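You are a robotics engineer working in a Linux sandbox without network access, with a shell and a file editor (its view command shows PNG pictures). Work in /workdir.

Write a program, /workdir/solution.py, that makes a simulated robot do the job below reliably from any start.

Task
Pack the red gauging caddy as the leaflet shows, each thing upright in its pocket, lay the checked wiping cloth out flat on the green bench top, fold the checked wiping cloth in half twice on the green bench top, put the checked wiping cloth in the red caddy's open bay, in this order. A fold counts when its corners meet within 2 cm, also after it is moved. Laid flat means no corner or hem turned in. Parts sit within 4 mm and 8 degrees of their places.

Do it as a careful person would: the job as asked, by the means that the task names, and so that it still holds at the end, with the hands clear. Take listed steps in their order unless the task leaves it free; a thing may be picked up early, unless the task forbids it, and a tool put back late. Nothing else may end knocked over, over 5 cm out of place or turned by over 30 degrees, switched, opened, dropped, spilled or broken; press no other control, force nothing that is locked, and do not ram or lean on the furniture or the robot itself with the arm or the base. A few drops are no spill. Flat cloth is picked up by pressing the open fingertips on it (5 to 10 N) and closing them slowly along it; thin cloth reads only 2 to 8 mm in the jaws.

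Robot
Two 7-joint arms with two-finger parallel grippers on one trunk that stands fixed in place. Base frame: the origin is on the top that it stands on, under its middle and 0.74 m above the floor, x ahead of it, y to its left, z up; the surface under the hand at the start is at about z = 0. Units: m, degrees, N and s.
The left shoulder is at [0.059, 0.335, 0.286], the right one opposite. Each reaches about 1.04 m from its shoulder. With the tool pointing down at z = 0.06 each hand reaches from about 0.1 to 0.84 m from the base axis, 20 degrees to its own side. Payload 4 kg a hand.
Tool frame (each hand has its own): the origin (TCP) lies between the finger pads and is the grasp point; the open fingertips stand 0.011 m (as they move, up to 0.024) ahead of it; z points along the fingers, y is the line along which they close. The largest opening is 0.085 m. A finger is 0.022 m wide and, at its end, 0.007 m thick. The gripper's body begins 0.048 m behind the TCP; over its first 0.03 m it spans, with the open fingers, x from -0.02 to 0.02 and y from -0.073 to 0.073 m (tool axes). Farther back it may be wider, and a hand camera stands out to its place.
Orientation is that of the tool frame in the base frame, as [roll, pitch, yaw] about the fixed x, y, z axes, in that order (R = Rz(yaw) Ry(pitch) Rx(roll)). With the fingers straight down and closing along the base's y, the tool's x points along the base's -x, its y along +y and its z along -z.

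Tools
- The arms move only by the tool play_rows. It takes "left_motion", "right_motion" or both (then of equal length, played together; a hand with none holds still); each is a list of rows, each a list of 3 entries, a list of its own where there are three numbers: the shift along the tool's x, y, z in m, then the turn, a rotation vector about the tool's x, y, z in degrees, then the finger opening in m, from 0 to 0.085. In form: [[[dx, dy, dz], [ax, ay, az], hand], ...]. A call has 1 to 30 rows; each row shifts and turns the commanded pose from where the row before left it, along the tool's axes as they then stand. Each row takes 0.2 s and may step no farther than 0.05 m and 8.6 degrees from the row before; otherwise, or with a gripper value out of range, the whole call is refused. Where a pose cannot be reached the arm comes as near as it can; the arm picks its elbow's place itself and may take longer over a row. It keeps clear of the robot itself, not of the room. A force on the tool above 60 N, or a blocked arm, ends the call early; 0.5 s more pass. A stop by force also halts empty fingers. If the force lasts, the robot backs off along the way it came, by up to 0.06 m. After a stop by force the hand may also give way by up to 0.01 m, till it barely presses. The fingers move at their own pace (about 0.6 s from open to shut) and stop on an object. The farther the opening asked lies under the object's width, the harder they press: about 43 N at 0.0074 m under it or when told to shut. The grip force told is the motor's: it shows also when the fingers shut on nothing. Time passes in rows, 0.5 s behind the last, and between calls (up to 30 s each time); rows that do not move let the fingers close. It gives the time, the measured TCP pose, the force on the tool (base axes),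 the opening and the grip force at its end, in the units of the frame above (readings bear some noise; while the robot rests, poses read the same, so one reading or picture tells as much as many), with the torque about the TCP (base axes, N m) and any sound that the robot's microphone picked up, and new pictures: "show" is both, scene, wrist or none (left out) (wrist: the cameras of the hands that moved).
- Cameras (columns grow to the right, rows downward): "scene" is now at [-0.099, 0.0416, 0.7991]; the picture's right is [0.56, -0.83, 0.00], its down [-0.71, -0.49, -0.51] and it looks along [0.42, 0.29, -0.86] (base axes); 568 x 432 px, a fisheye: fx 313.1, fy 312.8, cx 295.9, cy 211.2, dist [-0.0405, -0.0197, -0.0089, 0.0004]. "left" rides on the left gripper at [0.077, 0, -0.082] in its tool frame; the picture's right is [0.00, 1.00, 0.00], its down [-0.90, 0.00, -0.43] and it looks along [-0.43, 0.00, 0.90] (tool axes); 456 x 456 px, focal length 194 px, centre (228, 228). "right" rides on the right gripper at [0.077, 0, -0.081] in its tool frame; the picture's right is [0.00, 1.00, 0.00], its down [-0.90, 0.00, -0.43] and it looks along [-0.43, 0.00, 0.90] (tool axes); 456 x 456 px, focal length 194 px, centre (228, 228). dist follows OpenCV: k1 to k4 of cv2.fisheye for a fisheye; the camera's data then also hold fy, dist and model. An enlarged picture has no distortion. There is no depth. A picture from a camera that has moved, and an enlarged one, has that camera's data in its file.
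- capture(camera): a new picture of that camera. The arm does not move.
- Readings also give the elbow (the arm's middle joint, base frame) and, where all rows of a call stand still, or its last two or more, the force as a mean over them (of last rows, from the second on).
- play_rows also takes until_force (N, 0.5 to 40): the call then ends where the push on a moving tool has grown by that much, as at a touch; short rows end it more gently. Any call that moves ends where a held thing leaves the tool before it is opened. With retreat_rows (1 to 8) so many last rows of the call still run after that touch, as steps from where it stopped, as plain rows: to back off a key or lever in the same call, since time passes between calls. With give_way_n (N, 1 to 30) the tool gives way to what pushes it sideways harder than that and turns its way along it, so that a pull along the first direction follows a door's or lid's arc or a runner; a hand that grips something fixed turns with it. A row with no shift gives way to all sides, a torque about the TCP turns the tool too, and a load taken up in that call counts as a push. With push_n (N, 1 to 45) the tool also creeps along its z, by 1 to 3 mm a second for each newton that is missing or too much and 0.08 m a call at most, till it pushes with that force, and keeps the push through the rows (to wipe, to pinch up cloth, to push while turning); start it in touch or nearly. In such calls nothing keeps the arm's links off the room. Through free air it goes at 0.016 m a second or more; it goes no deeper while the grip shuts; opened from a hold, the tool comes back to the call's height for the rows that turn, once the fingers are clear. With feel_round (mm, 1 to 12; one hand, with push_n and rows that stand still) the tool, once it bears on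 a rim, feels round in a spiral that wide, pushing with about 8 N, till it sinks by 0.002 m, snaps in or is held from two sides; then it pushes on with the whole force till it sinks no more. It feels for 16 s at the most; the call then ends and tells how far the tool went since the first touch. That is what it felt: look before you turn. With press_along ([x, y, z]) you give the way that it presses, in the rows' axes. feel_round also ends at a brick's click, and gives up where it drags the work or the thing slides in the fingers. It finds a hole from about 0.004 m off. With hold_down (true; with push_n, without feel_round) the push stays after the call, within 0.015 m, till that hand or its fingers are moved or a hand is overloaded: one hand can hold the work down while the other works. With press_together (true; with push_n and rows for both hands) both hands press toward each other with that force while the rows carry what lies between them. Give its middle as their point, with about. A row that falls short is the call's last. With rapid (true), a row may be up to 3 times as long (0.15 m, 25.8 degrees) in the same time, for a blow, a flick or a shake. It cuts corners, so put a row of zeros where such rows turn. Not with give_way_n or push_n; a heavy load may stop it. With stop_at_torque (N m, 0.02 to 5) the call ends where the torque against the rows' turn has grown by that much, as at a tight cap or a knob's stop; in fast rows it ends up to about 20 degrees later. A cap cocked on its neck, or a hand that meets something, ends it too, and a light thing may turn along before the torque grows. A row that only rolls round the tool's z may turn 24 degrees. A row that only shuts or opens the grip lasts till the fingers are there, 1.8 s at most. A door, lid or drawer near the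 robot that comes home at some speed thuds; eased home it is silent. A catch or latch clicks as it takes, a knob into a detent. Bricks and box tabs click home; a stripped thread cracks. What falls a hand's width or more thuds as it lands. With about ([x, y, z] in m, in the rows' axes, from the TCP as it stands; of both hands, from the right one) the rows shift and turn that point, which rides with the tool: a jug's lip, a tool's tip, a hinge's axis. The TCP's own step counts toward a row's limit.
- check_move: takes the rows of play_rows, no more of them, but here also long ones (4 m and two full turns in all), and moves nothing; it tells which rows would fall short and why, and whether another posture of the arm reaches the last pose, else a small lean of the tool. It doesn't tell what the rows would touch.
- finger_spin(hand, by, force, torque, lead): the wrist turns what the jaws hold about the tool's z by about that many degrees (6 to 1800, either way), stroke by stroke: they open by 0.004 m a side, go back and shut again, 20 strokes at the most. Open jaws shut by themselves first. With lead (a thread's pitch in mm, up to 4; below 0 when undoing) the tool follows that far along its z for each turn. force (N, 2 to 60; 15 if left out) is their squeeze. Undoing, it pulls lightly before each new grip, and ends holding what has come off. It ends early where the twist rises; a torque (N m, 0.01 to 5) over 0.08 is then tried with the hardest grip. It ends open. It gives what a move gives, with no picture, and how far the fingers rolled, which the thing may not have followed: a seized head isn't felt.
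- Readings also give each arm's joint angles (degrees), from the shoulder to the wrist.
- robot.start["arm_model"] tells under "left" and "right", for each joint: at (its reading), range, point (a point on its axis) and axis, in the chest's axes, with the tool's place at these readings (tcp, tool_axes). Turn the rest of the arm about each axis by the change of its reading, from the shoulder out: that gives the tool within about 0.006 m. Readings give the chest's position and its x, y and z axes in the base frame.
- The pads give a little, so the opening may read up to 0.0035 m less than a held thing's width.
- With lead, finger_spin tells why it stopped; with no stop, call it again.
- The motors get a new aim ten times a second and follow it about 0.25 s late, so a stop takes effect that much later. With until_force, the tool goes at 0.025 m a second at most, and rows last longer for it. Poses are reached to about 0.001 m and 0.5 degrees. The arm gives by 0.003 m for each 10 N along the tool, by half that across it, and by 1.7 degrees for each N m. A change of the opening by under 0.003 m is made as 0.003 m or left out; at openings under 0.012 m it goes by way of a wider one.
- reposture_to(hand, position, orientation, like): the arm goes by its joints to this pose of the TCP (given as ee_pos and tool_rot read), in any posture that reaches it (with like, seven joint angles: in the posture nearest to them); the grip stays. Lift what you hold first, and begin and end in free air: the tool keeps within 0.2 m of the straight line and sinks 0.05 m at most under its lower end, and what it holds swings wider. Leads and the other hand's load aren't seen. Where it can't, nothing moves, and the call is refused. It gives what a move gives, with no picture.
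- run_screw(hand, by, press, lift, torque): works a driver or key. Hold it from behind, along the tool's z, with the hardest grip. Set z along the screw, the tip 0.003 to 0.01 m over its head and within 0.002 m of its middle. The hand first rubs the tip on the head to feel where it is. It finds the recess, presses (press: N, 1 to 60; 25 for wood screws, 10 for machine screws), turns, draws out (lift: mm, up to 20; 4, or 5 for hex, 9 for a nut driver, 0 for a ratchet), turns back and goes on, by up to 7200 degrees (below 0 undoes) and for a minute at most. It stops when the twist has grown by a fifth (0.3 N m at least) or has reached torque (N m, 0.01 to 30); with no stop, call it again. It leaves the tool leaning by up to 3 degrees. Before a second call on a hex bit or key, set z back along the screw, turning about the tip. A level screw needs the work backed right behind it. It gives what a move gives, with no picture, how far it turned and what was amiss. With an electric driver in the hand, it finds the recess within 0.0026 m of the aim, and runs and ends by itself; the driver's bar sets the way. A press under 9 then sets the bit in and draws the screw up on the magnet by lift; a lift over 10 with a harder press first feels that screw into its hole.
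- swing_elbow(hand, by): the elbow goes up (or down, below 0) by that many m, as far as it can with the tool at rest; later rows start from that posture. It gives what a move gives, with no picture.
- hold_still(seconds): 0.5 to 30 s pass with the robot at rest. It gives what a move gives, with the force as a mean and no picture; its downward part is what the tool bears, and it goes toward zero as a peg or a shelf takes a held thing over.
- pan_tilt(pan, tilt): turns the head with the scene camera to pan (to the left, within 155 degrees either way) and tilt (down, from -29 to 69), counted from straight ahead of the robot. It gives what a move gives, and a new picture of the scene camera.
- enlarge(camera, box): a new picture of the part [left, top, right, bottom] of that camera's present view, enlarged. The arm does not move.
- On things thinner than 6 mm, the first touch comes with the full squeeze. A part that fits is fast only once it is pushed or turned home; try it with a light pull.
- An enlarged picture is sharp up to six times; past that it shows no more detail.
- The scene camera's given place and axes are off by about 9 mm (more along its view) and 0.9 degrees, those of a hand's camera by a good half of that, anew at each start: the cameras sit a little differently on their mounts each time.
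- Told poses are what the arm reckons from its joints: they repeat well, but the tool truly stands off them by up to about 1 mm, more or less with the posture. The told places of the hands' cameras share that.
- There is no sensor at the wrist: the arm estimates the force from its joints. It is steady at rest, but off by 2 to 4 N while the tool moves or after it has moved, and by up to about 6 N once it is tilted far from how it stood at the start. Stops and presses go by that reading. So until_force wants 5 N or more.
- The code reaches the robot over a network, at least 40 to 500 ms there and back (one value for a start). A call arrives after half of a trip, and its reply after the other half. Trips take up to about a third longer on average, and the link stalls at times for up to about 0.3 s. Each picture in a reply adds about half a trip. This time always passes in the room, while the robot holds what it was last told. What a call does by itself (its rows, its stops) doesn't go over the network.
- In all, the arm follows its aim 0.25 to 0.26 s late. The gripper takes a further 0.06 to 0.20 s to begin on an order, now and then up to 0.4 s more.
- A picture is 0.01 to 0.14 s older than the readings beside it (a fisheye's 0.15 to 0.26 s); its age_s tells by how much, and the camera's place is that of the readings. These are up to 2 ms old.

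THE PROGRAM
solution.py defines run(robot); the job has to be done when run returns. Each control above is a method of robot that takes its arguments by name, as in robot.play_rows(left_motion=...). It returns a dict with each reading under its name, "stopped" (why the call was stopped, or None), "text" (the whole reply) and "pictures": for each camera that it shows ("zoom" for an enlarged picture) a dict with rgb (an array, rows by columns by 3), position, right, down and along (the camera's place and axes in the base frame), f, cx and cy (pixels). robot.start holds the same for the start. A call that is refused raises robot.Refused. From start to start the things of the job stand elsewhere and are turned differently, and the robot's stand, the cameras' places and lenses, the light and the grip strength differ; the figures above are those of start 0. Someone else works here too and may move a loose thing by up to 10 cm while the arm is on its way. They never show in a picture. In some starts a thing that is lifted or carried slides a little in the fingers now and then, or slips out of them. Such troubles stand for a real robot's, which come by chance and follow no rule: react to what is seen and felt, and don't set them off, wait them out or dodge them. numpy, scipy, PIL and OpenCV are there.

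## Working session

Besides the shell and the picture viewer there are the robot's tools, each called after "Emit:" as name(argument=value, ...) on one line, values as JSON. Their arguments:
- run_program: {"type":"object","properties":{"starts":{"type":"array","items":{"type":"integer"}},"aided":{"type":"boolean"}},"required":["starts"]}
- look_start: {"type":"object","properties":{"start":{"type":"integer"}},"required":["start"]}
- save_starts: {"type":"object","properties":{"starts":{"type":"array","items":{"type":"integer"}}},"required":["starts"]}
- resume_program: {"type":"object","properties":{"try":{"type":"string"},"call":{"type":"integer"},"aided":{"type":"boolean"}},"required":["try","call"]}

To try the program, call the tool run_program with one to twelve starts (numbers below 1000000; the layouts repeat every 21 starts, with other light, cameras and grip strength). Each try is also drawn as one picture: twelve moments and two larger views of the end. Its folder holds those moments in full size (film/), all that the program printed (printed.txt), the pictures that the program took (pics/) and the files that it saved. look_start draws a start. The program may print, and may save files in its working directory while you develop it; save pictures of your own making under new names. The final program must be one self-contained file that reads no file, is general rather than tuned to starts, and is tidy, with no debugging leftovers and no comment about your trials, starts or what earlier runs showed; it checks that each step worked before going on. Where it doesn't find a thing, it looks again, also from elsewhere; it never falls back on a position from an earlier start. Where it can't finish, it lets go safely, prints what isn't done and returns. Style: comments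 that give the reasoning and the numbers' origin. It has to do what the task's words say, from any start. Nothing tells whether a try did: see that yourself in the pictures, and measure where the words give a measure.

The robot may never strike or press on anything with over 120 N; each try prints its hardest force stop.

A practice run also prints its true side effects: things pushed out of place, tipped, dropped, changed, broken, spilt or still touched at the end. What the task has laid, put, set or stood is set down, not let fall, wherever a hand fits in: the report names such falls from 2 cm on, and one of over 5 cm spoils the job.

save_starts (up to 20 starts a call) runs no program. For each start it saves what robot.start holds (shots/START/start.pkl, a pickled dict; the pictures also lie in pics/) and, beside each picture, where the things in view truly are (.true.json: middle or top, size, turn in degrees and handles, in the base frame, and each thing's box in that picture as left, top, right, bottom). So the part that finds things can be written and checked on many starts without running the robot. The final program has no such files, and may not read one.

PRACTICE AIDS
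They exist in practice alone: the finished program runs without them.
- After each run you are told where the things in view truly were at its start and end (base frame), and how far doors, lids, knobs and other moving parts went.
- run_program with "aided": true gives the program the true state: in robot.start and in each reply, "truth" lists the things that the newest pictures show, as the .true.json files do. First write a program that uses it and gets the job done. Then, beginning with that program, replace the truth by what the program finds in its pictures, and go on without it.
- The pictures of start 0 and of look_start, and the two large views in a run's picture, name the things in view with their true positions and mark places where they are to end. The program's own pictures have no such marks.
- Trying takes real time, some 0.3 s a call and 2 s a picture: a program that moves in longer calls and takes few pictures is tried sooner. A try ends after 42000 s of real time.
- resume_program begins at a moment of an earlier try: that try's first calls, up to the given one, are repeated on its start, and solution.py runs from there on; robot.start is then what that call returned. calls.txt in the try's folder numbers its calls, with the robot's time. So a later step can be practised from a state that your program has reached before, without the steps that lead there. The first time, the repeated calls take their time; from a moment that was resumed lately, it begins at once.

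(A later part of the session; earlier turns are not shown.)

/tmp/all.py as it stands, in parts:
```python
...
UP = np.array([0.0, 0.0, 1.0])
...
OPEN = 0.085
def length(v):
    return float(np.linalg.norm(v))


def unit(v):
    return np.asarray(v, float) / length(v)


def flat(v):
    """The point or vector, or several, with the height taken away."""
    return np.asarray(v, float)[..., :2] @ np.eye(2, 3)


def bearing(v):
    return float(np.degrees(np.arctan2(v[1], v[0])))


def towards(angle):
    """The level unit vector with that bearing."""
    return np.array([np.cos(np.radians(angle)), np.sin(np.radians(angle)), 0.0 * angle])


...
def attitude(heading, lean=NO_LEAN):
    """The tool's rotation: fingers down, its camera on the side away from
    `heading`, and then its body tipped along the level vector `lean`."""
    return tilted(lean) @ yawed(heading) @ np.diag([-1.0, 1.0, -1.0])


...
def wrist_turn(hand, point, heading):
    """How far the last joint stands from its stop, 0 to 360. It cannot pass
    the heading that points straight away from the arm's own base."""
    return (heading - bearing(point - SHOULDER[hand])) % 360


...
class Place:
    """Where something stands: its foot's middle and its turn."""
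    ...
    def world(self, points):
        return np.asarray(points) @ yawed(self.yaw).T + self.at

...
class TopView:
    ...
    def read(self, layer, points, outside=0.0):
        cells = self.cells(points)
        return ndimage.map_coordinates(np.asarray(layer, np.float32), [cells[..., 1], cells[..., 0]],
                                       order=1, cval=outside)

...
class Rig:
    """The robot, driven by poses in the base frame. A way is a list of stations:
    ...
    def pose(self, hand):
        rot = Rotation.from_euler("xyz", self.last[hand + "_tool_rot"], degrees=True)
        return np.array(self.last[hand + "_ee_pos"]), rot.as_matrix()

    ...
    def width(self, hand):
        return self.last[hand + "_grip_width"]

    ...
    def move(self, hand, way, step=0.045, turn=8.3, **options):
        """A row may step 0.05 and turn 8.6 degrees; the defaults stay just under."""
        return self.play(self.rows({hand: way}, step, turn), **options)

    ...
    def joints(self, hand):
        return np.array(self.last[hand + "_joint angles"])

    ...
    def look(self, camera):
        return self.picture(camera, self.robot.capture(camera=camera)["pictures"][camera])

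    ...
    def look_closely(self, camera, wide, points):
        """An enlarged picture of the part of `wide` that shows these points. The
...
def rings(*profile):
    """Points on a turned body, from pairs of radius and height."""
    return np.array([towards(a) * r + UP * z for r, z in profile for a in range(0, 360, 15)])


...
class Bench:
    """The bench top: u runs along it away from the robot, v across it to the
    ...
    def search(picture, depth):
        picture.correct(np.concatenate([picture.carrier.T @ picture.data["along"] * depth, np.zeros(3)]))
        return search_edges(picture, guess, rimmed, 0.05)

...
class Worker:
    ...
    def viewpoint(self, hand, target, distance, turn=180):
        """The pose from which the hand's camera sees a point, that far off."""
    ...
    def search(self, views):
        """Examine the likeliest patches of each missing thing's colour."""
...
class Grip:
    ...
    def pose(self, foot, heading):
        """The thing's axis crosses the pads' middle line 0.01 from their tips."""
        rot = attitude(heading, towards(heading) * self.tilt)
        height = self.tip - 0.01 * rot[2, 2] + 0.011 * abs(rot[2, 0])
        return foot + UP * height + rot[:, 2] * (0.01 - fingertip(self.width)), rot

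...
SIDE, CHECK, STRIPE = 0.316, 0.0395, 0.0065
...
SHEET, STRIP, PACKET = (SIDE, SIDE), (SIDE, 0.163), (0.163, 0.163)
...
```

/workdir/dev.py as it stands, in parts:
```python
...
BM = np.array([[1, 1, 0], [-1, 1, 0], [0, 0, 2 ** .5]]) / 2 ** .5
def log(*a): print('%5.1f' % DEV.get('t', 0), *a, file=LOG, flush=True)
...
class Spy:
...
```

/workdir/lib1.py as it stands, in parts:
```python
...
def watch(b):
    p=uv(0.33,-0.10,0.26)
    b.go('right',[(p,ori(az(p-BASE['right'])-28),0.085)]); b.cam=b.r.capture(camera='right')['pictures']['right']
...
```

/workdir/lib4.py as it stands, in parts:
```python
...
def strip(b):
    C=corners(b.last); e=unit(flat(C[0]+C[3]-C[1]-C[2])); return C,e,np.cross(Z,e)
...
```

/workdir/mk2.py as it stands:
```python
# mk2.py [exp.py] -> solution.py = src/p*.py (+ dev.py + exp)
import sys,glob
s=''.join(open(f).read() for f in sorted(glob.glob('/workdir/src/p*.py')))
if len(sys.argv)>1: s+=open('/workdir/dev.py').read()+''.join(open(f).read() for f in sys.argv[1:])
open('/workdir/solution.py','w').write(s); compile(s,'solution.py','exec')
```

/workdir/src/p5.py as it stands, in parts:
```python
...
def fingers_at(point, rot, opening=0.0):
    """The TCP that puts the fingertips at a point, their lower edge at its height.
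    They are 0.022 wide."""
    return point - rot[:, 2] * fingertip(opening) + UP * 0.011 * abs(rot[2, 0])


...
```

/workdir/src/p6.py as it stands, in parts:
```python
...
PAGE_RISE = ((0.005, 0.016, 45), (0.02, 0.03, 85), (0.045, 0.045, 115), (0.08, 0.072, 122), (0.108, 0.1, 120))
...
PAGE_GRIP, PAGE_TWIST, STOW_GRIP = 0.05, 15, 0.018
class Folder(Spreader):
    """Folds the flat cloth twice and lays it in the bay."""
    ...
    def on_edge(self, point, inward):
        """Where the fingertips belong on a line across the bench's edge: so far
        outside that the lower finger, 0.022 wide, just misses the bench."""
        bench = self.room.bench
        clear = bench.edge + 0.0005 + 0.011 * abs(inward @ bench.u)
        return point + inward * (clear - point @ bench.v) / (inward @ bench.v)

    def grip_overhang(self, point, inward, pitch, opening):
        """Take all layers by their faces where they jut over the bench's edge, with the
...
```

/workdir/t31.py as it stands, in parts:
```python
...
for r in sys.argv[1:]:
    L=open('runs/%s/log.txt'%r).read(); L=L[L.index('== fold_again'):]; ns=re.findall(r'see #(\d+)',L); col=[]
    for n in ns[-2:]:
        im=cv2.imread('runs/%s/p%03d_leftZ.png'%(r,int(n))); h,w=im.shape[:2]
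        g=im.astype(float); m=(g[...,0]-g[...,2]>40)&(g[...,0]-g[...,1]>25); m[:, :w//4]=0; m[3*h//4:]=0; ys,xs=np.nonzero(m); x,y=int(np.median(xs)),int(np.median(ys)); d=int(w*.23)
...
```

View /tmp/a.png

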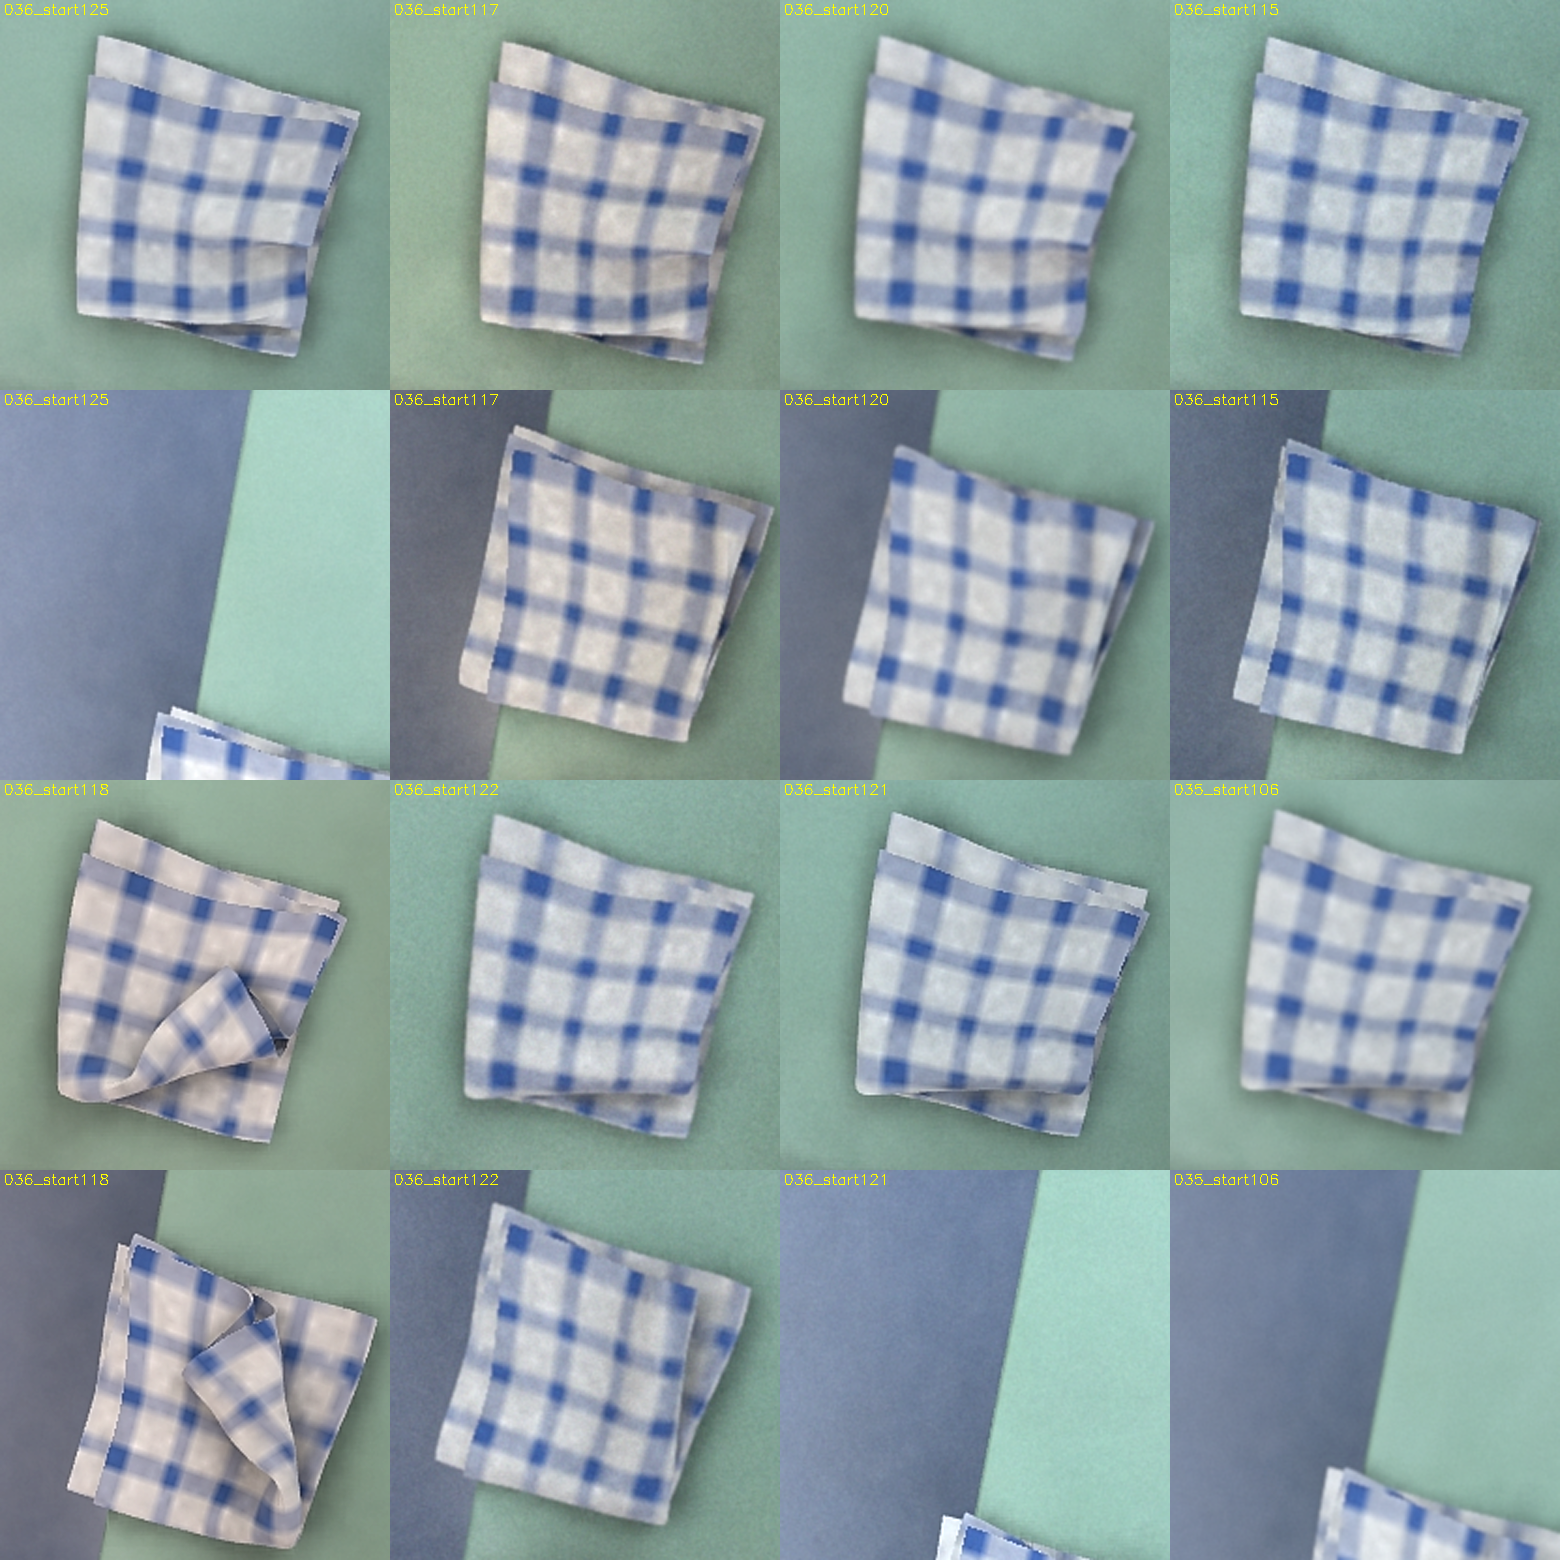

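```bash
cd /workdir && cat > t32.py <<'E'
# t32.py batches : the packet right after the second fold
import sys,re,cv2,numpy as np,glob,json
ims=[]; S=int(sys.argv[1]); cols=1560//S
for r in sorted(sum((glob.glob('runs/%s*'%b) for b in sys.argv[2:]),[])):
    try: L=open(r+'/log.txt').read(); L=L[L.index('== fold_again'):L.index('== stow')]; n=re.findall(r'see #(\d+)',L)[-1]
    except Exception: continue
    im=cv2.imread('%s/p%03d_leftZ.png'%(r,int(n))); h,w=im.shape[:2]; x,y=int(w*.51),int(h*.54); d=int(w*.23)
    c=cv2.resize(im[y-d:y+d,x-d:x+d],(S,S),interpolation=cv2.INTER_AREA).astype(float); c=np.clip(c*215/np.percentile(c,98),0,255).astype(np.uint8)
    v=re.search(r'VAR (.*)',open(r+'/log.txt').read())
    cv2.putText(c,r[6:].replace('start','')+' '+(v.group(1)[:22] if v else ''),(3,12),0,.42,(0,255,255),1); ims.append(c)
ims+=[ims[0]*0]*(-len(ims)%cols)
cv2.imwrite('/tmp/a.png',np.vstack([np.hstack(ims[i:i+cols]) for i in range(0,len(ims),cols)]))
E
python t32.py 195 029 030 031 032 033 034 035 036
```

```text
(no output)
```

View /tmp/a.png

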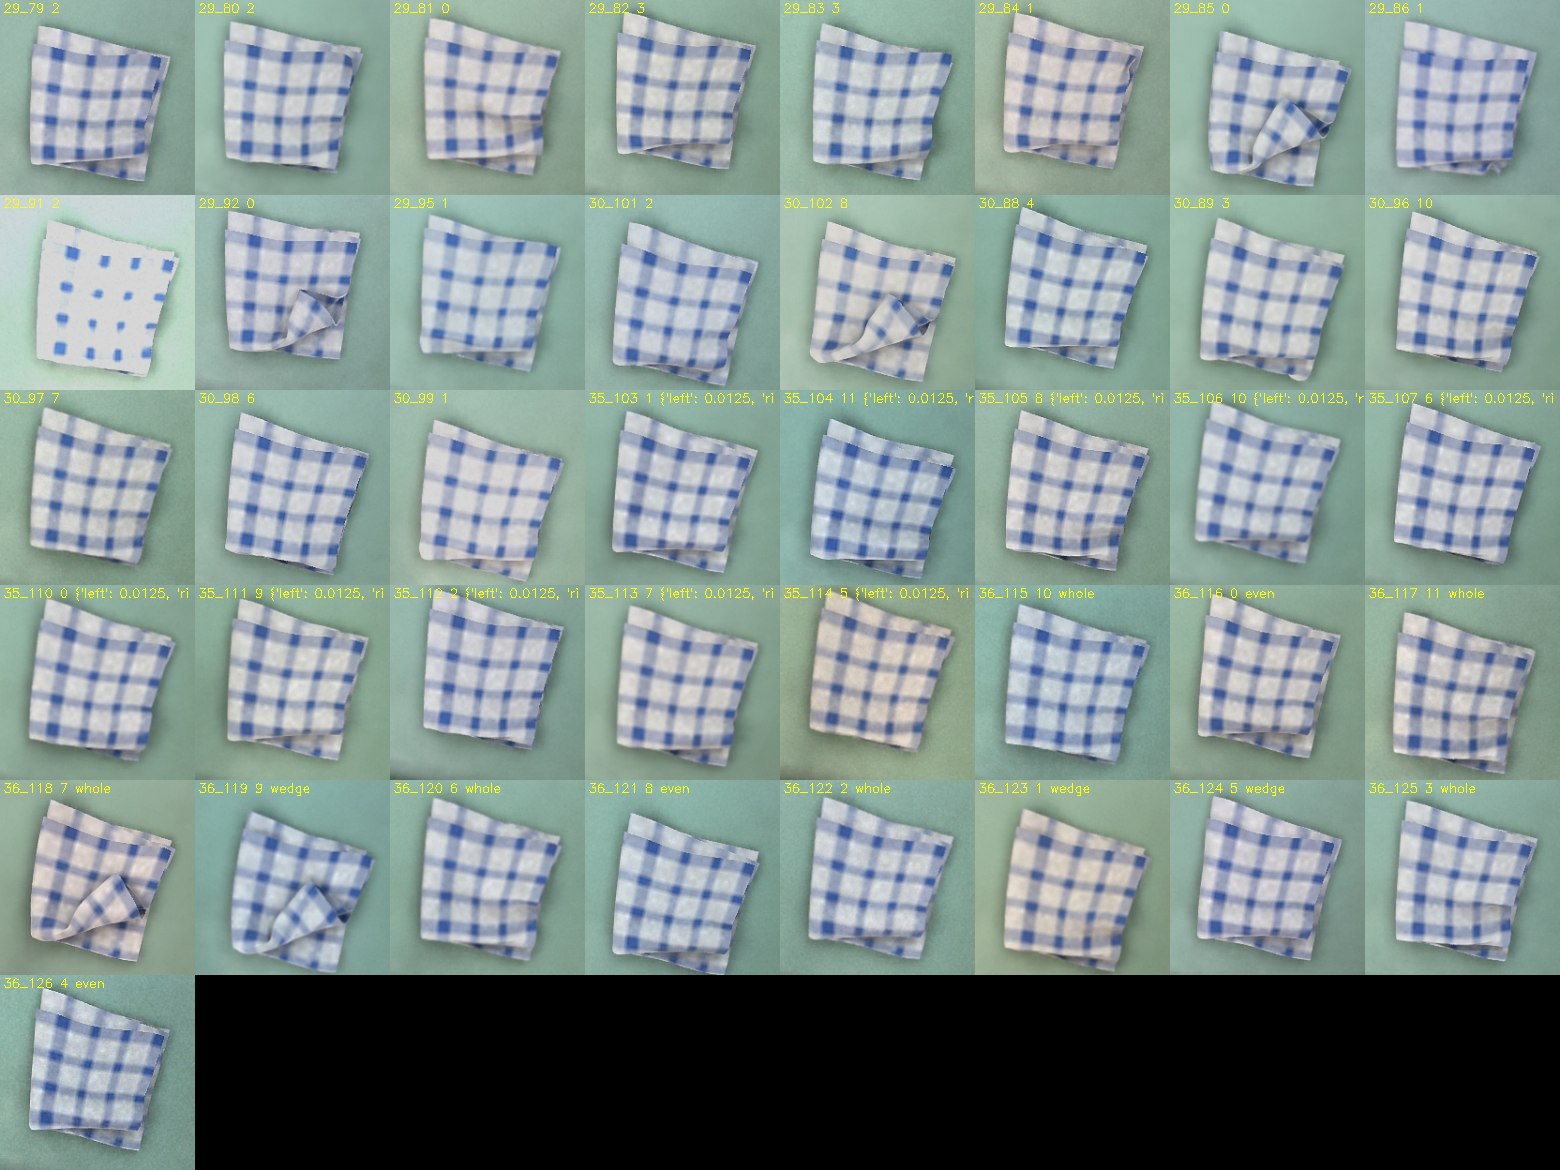

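```bash
cd /workdir
sed -n '/== fold_again/,/== stow/p' runs/036_start121/log.txt | cut -c1-200; sed -n 118,140p runs/036_start121/calls.txt; grep -n "class Bench" -A25 src/p*.py | head -50
```

```text
206.8 == fold_again
206.8   rect 780,57,0 yaw 8.9 true in rect 162,-62 -150,-68 -155,-77 163,-68
206.8   fills True 2.3,0.3,3.4,9.8 beyond 5.3
213.2    #123 left  511.5,591.9,13.6 w 85.1 F [-1.2  0.8  3. ] stopped in row 1 (left hand): the force on the tool changed by as much
219.7   slide 780,57,0 [('762,98,0', 81), ('737,148,0', 81)]
221.9 see #128 area 0.48 mid 735,136,0 edge 292.4 byaw 44.7 edge err -0.8
221.9   CL seen PAIRS 2-1 -5,-8 3-0 3,-6 len 311 804,305,-7 805,-2,1 813,-7,10 810,308,3 open 0.52 top 0.017
221.9   rect 736,146,0 yaw 88.7 true in rect 160,-64 -146,-73 -151,-80 163,-70
221.9   fills True 0.3,0.6,2.2,2.2 beyond 4.7
233.1   overhang 767,289,2 w 2.9 True F [-3.   2.4  4.2] tip 768,290,2
233.1   CL gripped PAIRS 2-1 -5,-8 3-0 -1,-5 len 313 805,308,2 805,-2,1 813,-7,10 810,308,9 open 0.52 top 0.017
249.0 see #138 area 0.26 mid 736,67,0 edge 292.4 byaw 44.7 edge err -0.8
249.0   CL seen SPREAD 15 (01 11 02 15 03 7 12 11 13 12 23 12) 799,-10,8 805,-4,1 814,-11,4 803,-15,5 open 0.28 top 0.031
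249.0 == stow
118 206.8 s play_rows
119 207.0 s capture
120 207.2 s enlarge
121 210.9 s play_rows
122 211.8 s play_rows
123 213.2 s play_rows
124 218.4 s play_rows
125 219.7 s play_rows
126 221.9 s play_rows
127 222.1 s capture
128 222.3 s enlarge
129 226.6 s play_rows
130 229.1 s play_rows
131 230.9 s play_rows
132 233.1 s play_rows
133 239.8 s play_rows
134 242.9 s play_rows
135 245.8 s play_rows
136 249.0 s play_rows
137 249.2 s capture
138 249.4 s enlarge
139 251.8 s play_rows
140 252.7 s play_rows
src/p2.py:112:class Bench:
src/p2.py-113-    """The bench top: u runs along it away from the robot, v across it to the
src/p2.py-114-    left, where its edge is free. Both count from the base frame's origin."""
src/p2.py-115-    yaw: float
src/p2.py-116-    near: float
src/p2.py-117-    far: float
src/p2.py-118-    wall: float
src/p2.py-119-    edge: float
src/p2.py-120-    sighted: tuple = ()
src/p2.py-121-
src/p2.py-122-    def note_edge(self, edge):
src/p2.py-123-        """Add a near measurement of the free edge. Glare can spoil one, so the median counts."""
src/p2.py-124-        if edge is not None:
src/p2.py-125-            self.sighted += (edge,)
src/p2.py-126-            self.edge = float(np.median(self.sighted))
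src/p2.py-127-
src/p2.py-128-    @property
src/p2.py-129-    def u(self):
src/p2.py-130-        return towards(self.yaw)
src/p2.py-131-
src/p2.py-132-    @property
src/p2.py-133-    def v(self):
src/p2.py-134-        return towards(self.yaw + 90)
src/p2.py-135-
src/p2.py-136-    def at(self, u, v, z=0.0):
src/p2.py-137-        return self.u * u + self.v * v + UP * z
```

```bash
cd /workdir && cat > e21.py <<'E'
def C(): return np.array(DEV['cloth']['own_corners']) @ BM.T * 1000
at = lambda u, v, z=0: np.array([u, v, z]) @ BM
def setup(robot):
    rig = DEV['rig'] = Rig(Spy(robot)); rig.metered = {'left', 'scene'}
    w = Folder.__new__(Folder); w.rig = rig
    class R: bench = Bench(44.7, 0, 0, 0, .2924)
    w.room = R
    def travel(hand, p, rot, op=None): rig.move(hand, [(flat(rig.pose(hand)[0]) + UP * max(.16, rig.pose(hand)[0][2]), None, op), (flat(p) + UP * max(.16, p[2]), rot, op), (p, rot, op)]); return True
    w.travel = travel; return rig, w
SH = []
def shot(rig, tag, wrist=True):
    if 'wide' not in DEV: DEV['wide'] = rig.look('scene')
    p = rig.pose('left')[0]; c = np.array([*at(.735, (p @ BM.T)[1])[:2], max(p[2] - .04, .02)])
    im = [cv2.resize(rig.look_closely('scene', DEV['wide'], c + rings((0.1, 0))).rgb, (300, 300))]
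    im.append(cv2.resize(rig.look('left').rgb, (300, 300)) if wrist else im[0] * 0)
    im = np.ascontiguousarray(np.vstack(im).astype(np.uint8)); cv2.putText(im, str(tag), (3, 14), 0, .5, (255, 255, 0), 1); SH.append(im)
def finish(rig, w):
    c = at(.735, .07); w.travel('left', *w.viewpoint('left', c, .25, wrist_turn('left', c, 240)), OPEN)
    im = cv2.resize(rig.look_closely('left', rig.look('left'), c + rings((0.125, 0))).rgb, (600, 600)).astype(np.uint8); SH.extend([im[:, :300], im[:, 300:]])
    while len(SH) % 5: SH.append(SH[0] * 0)
    cv2.imwrite('strip.png', np.vstack([np.hstack(SH[i:i + 5]) for i in range(0, len(SH), 5)])[:, :, ::-1])
    c = C(); d = c - c.mean(0); log('END a', -d[:, 1], 'b', d[:, 0], 'z', c[:, 2], 'max %.0f' % np.linalg.norm(c[:, None] - c[None], axis=2).max(), 'top', DEV['cloth']['top_z'])
def begin(robot, grip):
    rig, w = setup(robot); strip = Place(at(.736, .146), 88.7 + 45)
    inward, spine = -towards(strip.yaw), towards(strip.yaw + 90)
    lying = strip.world([0.005 - SIDE / 2, 0.004 - STRIP[1] / 2 + grip, 0]); start = w.on_edge(lying, inward)
    heading = w.grip_overhang(start + UP * 0.002, inward, 15, 0.06); log('grip', rig.width('left'), heading, rig.joints('left'))
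    end = lying - spine * 0.003 - inward * (SIDE - length(start - lying) + 0.004)
    return rig, w, inward, spine, start, end, heading
E
cat > e22.py <<'E'
def run(robot):
    rig, w, inward, spine, start, end, heading = begin(robot, .05)
    radius = length(end - start) / 2
    arc = [(radius * (1 + np.sin(angle)), 0.92 * radius * np.cos(angle) + 0.004 + 0.014 * np.sin(angle), 120) for angle in np.radians(np.arange(0, 91, 15))]
    for i, (gone, height, pitch) in enumerate(list(PAGE_RISE) + arc):
        twist = PAGE_TWIST * np.clip(min(gone / 0.03, (2 * radius - gone) / 0.08), 0, 1)
        rot = attitude(heading + twist, inward * (pitch - 90))
        rig.move('left', [(fingers_at(start + unit(end - start) * gone + UP * height, rot), rot, None)], step=.015)
        if i in (1, 2, 4, 6, 8, 9, 10, 11): shot(rig, '%d g%.0f h%.0f p%d' % (i, gone * 1000, height * 1000, pitch))
    point, rot = rig.pose("left"); back = point - rot[:, 2] * 0.045
    rig.move("left", [(point, rot, 0.038)] * 3 + [(back, rot, None), (back + UP * 0.04, rot, None)], step=0.015)
    finish(rig, w)
E
python mk2.py e21.py e22.py
```

```text
(no output)
```

Emit:
resume_program(try="036_start121", call=126, aided=true)

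```text
start 121: the program ran to its end; ended at 264 s after 52 calls; force stops 0; side effects: none; picture: runs/038_start121/film.png
truly, at the start (base frame, m): dip bottle middle [0.032, 0.205, 0.048], turned -151.0 degrees; dip bottle middle [0.232, -0.05, 0.048], turned 80.0 degrees; dip tape middle [0.14, 0.284, 0.032], turned 1.0 degrees; water paste tub middle [0.085, 0.143, 0.026], turned -55.0 degrees; fuel paste tub middle [0.266, 0.14, 0.029], turned -77.0 degrees; dip weight middle [0.294, 0.071, 0.044], turned -30.0 degrees; safety torch middle [0.217, -0.158, 0.048], turned -101.0 degrees; cased thermometer middle [0.117, -0.018, 0.072], turned -135.0 degrees; checked wiping cloth middle [0.501, 0.638, 0.004], its own corners [[0.462, 0.682, 0.002], [0.283, 0.6, 0.014], [0.59, 0.621, 0.002], [0.714, 0.664, 0.001]], 69% lying open; green bench top top [0.403, 0.304, 0.0], turned -135.0 degrees; red caddy's open bay top [0.218, 0.425, 0.004], turned -135.0 degrees; leaflet middle [0.572, 0.194, 0.133], turned -123.0 degrees; gauging caddy middle [0.269, 0.375, 0.019], turned -135.0 degrees
truly, at the end (base frame, m): dip bottle middle [0.032, 0.205, 0.048], turned -151.0 degrees; dip bottle middle [0.232, -0.05, 0.048], turned 80.0 degrees; dip tape middle [0.14, 0.284, 0.032], turned 1.0 degrees; water paste tub middle [0.085, 0.143, 0.026], turned -55.0 degrees; fuel paste tub middle [0.266, 0.14, 0.029], turned -77.0 degrees; dip weight middle [0.294, 0.071, 0.044], turned -30.0 degrees; safety torch middle [0.217, -0.158, 0.048], turned -101.0 degrees; cased thermometer middle [0.117, -0.018, 0.072], turned -135.0 degrees; checked wiping cloth middle [0.472, 0.568, 0.007], its own corners [[0.571, 0.559, 0.008], [0.572, 0.568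, 0.001], [0.583, 0.569, 0.004], [0.577, 0.557, 0.005]], 28% lying open; green bench top top [0.403, 0.304, 0.0], turned -135.0 degrees; red caddy's open bay top [0.218, 0.425, 0.004], turned -135.0 degrees; gauging caddy middle [0.269, 0.375, 0.019], turned -135.0 degrees; leaflet middle [0.572, 0.194, 0.133], turned -123.0 degrees
```

```bash
cd /workdir; cat runs/038_start121/log.txt
```

```text
231.5 grip 0.0029 -136.30000000000004 [-88.2  88.2  -8.4  44.8 -42.  104.3  52.4]
263.4 END a [-0.4 -6.   1.1  5.3] b [-6.4  0.7  9.2 -3.5] z [8. 1. 4. 5.] max 16 top 0.03
```

View /workdir/runs/038_start121/strip.png

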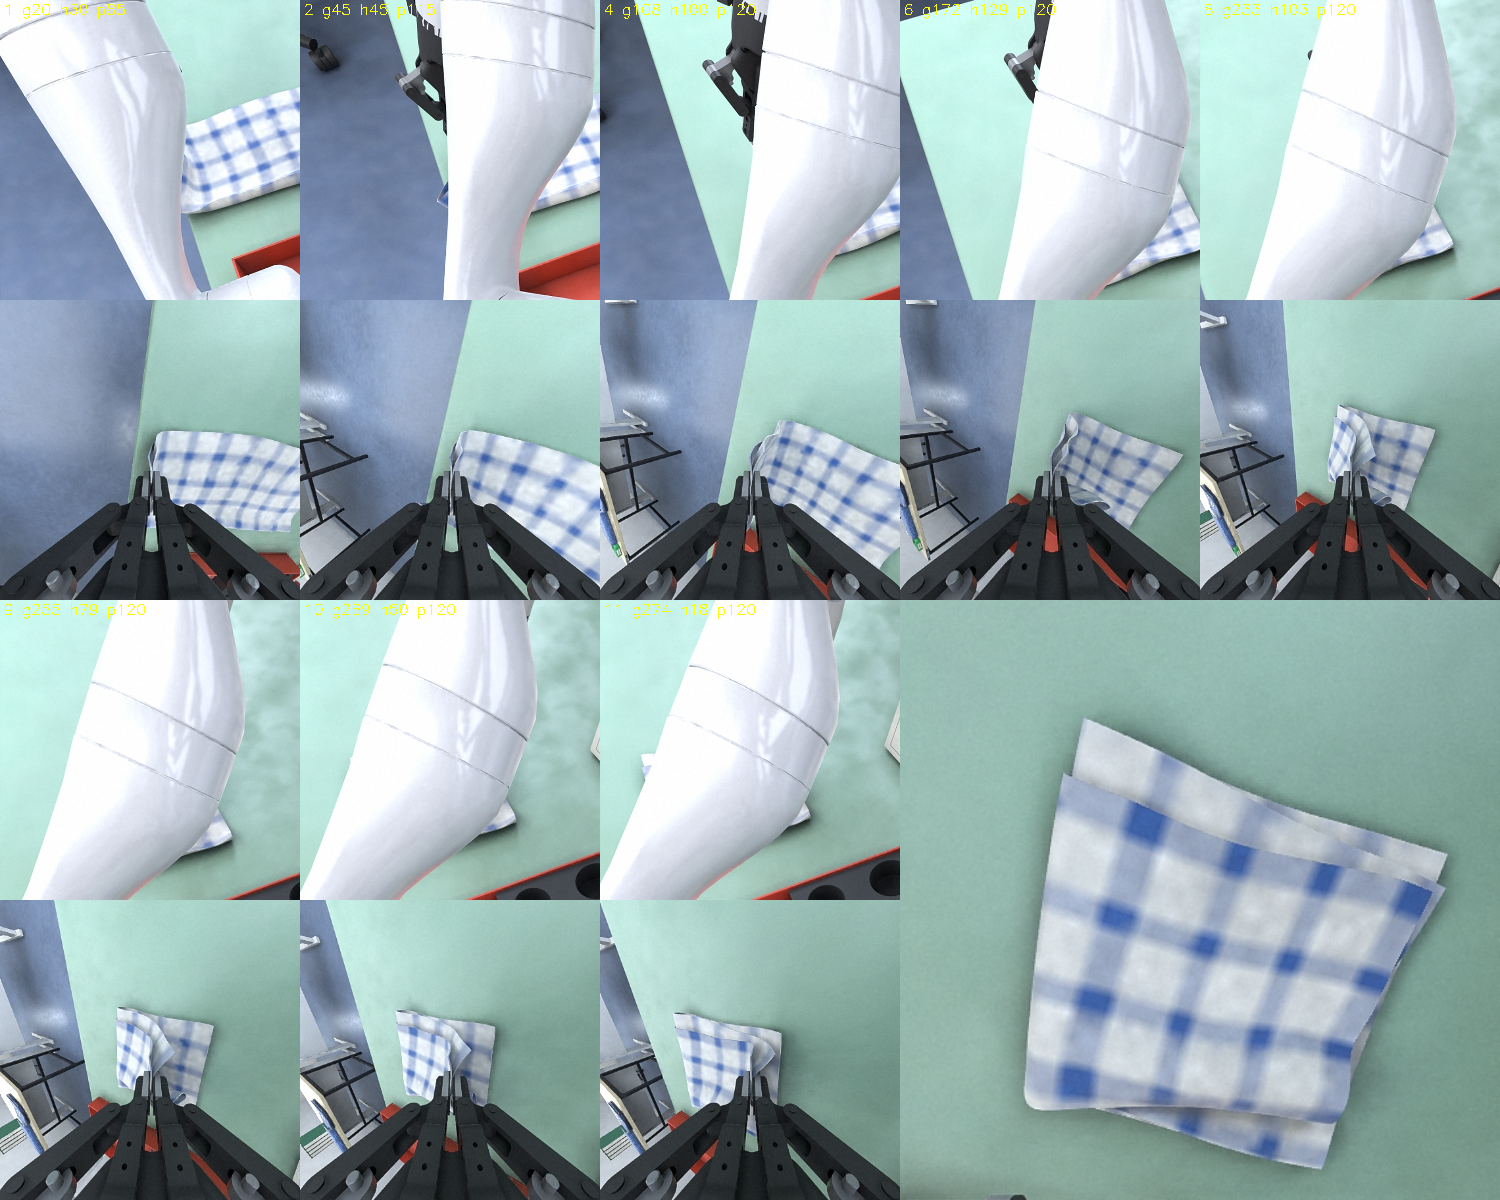

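```bash
cd /workdir && python - <<'E'
s=open('e21.py').read()
a=s.index('def shot'); b=s.index('def finish')
s=s[:a]+'''def watch(rig):
    out = towards(45 + 28); rot = attitude(bearing(-out), -out * 85)
    rig.move('right', [(at(.42, -.1, .5), rot, OPEN), (at(.47, -.05, .12), rot, OPEN)])
def shot(rig, tag):
    if 'wide' not in DEV: DEV['wide'] = rig.look('right'); rig.metered.add('right')
    p = rig.pose('left')[0]; c = np.array([*at(.72, .5 * (p @ BM.T)[1] + .04)[:2], .05])
    im = cv2.resize(rig.look_closely('right', DEV['wide'], c + rings((0.115, 0))).rgb, (300, 300))
    im = np.ascontiguousarray(im.astype(np.uint8)); cv2.putText(im, str(tag), (3, 14), 0, .5, (255, 255, 0), 1); SH.append(im)
'''+s[b:]
s=s.replace("(600, 600)).astype(np.uint8); SH.extend([im[:, :300], im[:, 300:]])","(300, 300)).astype(np.uint8); SH.append(im)")
s+='''
def page(robot, grip, stations, shots):
    """stations: (gone or short of the end if negative, height, pitch, aside, twist)"""
    rig, w, inward, spine, start, end, heading = begin(robot, grip)
    if shots: watch(rig)
    total = length(end - start); way = []
    for i, (gone, height, pitch, aside, twist) in enumerate(stations):
        gone = total + gone if gone <= 0 else gone
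        rot = attitude(heading + twist, inward * (pitch - 90))
        way.append((fingers_at(start + unit(end - start) * gone + spine * aside + UP * height, rot), rot, None))
        if i in shots: rig.move('left', way, step=.015); way = []; shot(rig, '%d g%.0f h%.0f p%d a%.0f' % (i, gone * 1000, height * 1000, pitch, aside * 1000))
    if way: rig.move('left', way, step=.015)
    log('joints', rig.joints('left'))
    point, rot = rig.pose("left"); back = point - rot[:, 2] * 0.045
    rig.move("left", [(point, rot, 0.038)] * 3 + [(back, rot, None), (back + UP * 0.04, rot, None)], step=0.015)
    if shots: shot(rig, 'free')
    finish(rig, w)
'''
open('e21.py','w').write(s)
E
cat > e22.py <<'E'
def run(robot):
    page(robot, .05, [(.005, .016, 45, 0, 0), (.02, .03, 85, 0, 0), (.045, .045, 115, 0, 0), (.08, .072, 122, 0, 0), (.108, .1, 120, .01, 0), (.14, .122, 120, .025, 0), (.18, .122, 120, .045, 0),
        (-.055, .1, 120, .06, 0), (-.03, .075, 120, .06, 0), (-.012, .048, 120, .045, 0), (-.003, .028, 120, .02, 0), (0, .018, 120, 0, 0)], (2, 4, 6, 7, 8, 9, 10, 11))
E
python mk2.py e21.py e22.py
```

```text
(no output)
```

Emit:
resume_program(try="036_start121", call=126, aided=true)

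```text
start 121: the program ran to its end; ended at 258 s after 27 calls; force stops 0; side effects: none; picture: runs/039_start121/film.png
truly, at the start (base frame, m): dip bottle middle [0.032, 0.205, 0.048], turned -151.0 degrees; dip bottle middle [0.232, -0.05, 0.048], turned 80.0 degrees; dip tape middle [0.14, 0.284, 0.032], turned 1.0 degrees; water paste tub middle [0.085, 0.143, 0.026], turned -55.0 degrees; fuel paste tub middle [0.266, 0.14, 0.029], turned -77.0 degrees; dip weight middle [0.294, 0.071, 0.044], turned -30.0 degrees; safety torch middle [0.217, -0.158, 0.048], turned -101.0 degrees; cased thermometer middle [0.117, -0.018, 0.072], turned -135.0 degrees; checked wiping cloth middle [0.501, 0.638, 0.004], its own corners [[0.462, 0.682, 0.002], [0.283, 0.6, 0.014], [0.59, 0.621, 0.002], [0.714, 0.664, 0.001]], 69% lying open; green bench top top [0.403, 0.304, 0.0], turned -135.0 degrees; red caddy's open bay top [0.218, 0.425, 0.004], turned -135.0 degrees; leaflet middle [0.572, 0.194, 0.133], turned -123.0 degrees; gauging caddy middle [0.269, 0.375, 0.019], turned -135.0 degrees
truly, at the end (base frame, m): dip bottle middle [0.032, 0.205, 0.048], turned -151.0 degrees; dip bottle middle [0.232, -0.05, 0.048], turned 80.0 degrees; dip tape middle [0.14, 0.284, 0.032], turned 1.0 degrees; water paste tub middle [0.085, 0.143, 0.026], turned -55.0 degrees; fuel paste tub middle [0.266, 0.14, 0.029], turned -77.0 degrees; dip weight middle [0.294, 0.071, 0.044], turned -30.0 degrees; safety torch middle [0.217, -0.158, 0.048], turned -101.0 degrees; cased thermometer middle [0.117, -0.018, 0.072], turned -135.0 degrees; checked wiping cloth middle [0.472, 0.565, 0.008], its own corners [[0.571, 0.559, 0.009], [0.571, 0.569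, 0.001], [0.582, 0.57, 0.005], [0.574, 0.566, 0.006]], 26% lying open; green bench top top [0.403, 0.304, 0.0], turned -135.0 degrees; red caddy's open bay top [0.218, 0.425, 0.004], turned -135.0 degrees; gauging caddy middle [0.269, 0.375, 0.019], turned -135.0 degrees; leaflet middle [0.572, 0.194, 0.133], turned -123.0 degrees
```

```bash
cd /workdir; cat runs/039_start121/log.txt
```

```text
230.5 grip 0.0029 -136.30000000000004 [-88.1  88.6  -8.6  43.9 -41.9 104.9  51.9]
233.9    #5 right  367.4,235.5,448.5 w 85.1 F [ 1.3 -1.6  3.4] stopped in row 10 (right hand): the arm was blocked (upper arm on some
251.4 joints [  5.   59.7  29.7  74.4   0.7  65.  -29.4]
256.9 END a [ 2.5 -4.6  2.5 -0.4] b [-7.4 -0.4  8.1 -0.4] z [9. 1. 5. 6.] max 16 top 0.039
```

View /workdir/runs/039_start121/strip.png

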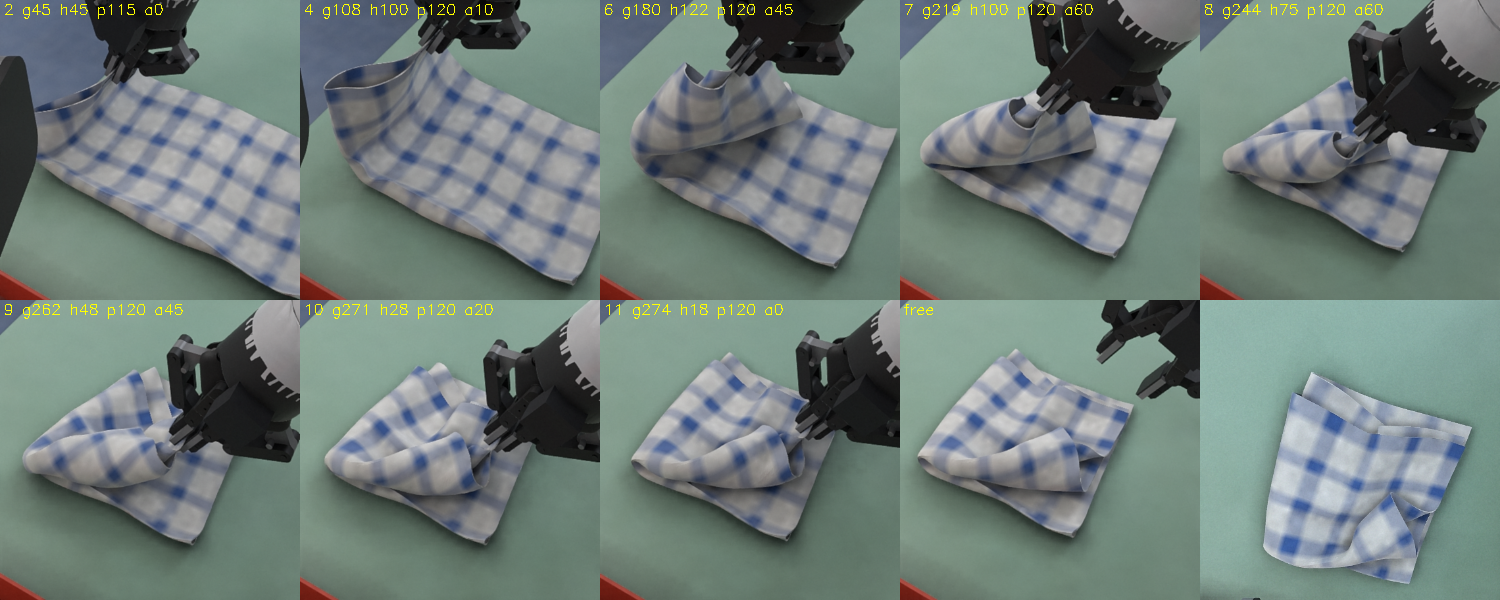

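```bash
cd /workdir && sed -i "s/rig.move('right', \[(at(.42, -.1, .5), rot, OPEN), (at(.47, -.05, .12), rot, OPEN)\])/rig.move('right', [(at(.45, -.1, .6), rot, OPEN), (np.array([.3674, .2355, .4485]), rot, OPEN)])/" e21.py && cat > e22.py <<'E'
def run(robot):
    page(robot, .05, [(.005, .016, 45, 0, 2), (.02, .03, 85, 0, 15), (.045, .045, 115, 0, 25), (.08, .075, 135, 0, 25), (.108, .105, 140, 0, 25), (.14, .126, 135, .005, 25), (.18, .124, 125, .03, 10),
        (-.055, .1, 120, .055, -5), (-.03, .075, 120, .055, -8), (-.012, .048, 120, .04, -5), (-.003, .028, 120, .018, 0), (0, .018, 120, 0, 0)], (3, 5, 6, 7, 8, 9, 10, 11))
E
python mk2.py e21.py e22.py
```

```text
(no output)
```

Emit:
resume_program(try="036_start121", call=126, aided=true)

```text
start 121: the program ran to its end; ended at 259 s after 27 calls; force stops 0; side effects: none; picture: runs/040_start121/film.png
truly, at the start (base frame, m): dip bottle middle [0.032, 0.205, 0.048], turned -151.0 degrees; dip bottle middle [0.232, -0.05, 0.048], turned 80.0 degrees; dip tape middle [0.14, 0.284, 0.032], turned 1.0 degrees; water paste tub middle [0.085, 0.143, 0.026], turned -55.0 degrees; fuel paste tub middle [0.266, 0.14, 0.029], turned -77.0 degrees; dip weight middle [0.294, 0.071, 0.044], turned -30.0 degrees; safety torch middle [0.217, -0.158, 0.048], turned -101.0 degrees; cased thermometer middle [0.117, -0.018, 0.072], turned -135.0 degrees; checked wiping cloth middle [0.501, 0.638, 0.004], its own corners [[0.462, 0.682, 0.002], [0.283, 0.6, 0.014], [0.59, 0.621, 0.002], [0.714, 0.664, 0.001]], 69% lying open; green bench top top [0.403, 0.304, 0.0], turned -135.0 degrees; red caddy's open bay top [0.218, 0.425, 0.004], turned -135.0 degrees; leaflet middle [0.572, 0.194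, 0.133], turned -123.0 degrees; gauging caddy middle [0.269, 0.375, 0.019], turned -135.0 degrees
truly, at the end (base frame, m): dip bottle middle [0.032, 0.205, 0.048], turned -151.0 degrees; dip bottle middle [0.232, -0.05, 0.048], turned 80.0 degrees; dip tape middle [0.14, 0.284, 0.032], turned 1.0 degrees; water paste tub middle [0.085, 0.143, 0.026], turned -55.0 degrees; fuel paste tub middle [0.266, 0.14, 0.029], turned -77.0 degrees; dip weight middle [0.294, 0.071, 0.044], turned -30.0 degrees; safety torch middle [0.217, -0.158, 0.048], turned -101.0 degrees; cased thermometer middle [0.117, -0.018, 0.072], turned -135.0 degrees; checked wiping cloth middle [0.471, 0.564, 0.006], its own corners [[0.57, 0.561, 0.008], [0.573, 0.57, 0.001], [0.584, 0.572, 0.005], [0.573, 0.565, 0.006]], 27% lying open; green bench top top [0.403, 0.304, 0.0], turned -135.0 degrees; red caddy's open bay top [0.218, 0.425, 0.004], turned -135.0 degrees; gauging caddy middle [0.269, 0.375, 0.019], turned -135.0 degrees; leaflet middle [0.572, 0.194, 0.133], turned -123.0 degrees
```

```bash
cd /workdir; cat runs/040_start121/log.txt
```

```text
230.5 grip 0.0029 -136.30000000000004 [-88.1  88.6  -8.6  43.9 -41.9 104.9  51.9]
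234.7    #5 right  365.4,238.2,477.7 w 85.1 F [ 1.3 -3.   2.7] stopped in row 10 (right hand): the arm was blocked (upper arm on some
252.3 joints [  0.8  58.4  21.3  74.1   8.2  65.5 -35.1]
258.2 END a [ 0.7 -3.5  2.8  0. ] b [-7.8  0.7  9.9 -2.8] z [8. 1. 5. 6.] max 18 top 0.026
```

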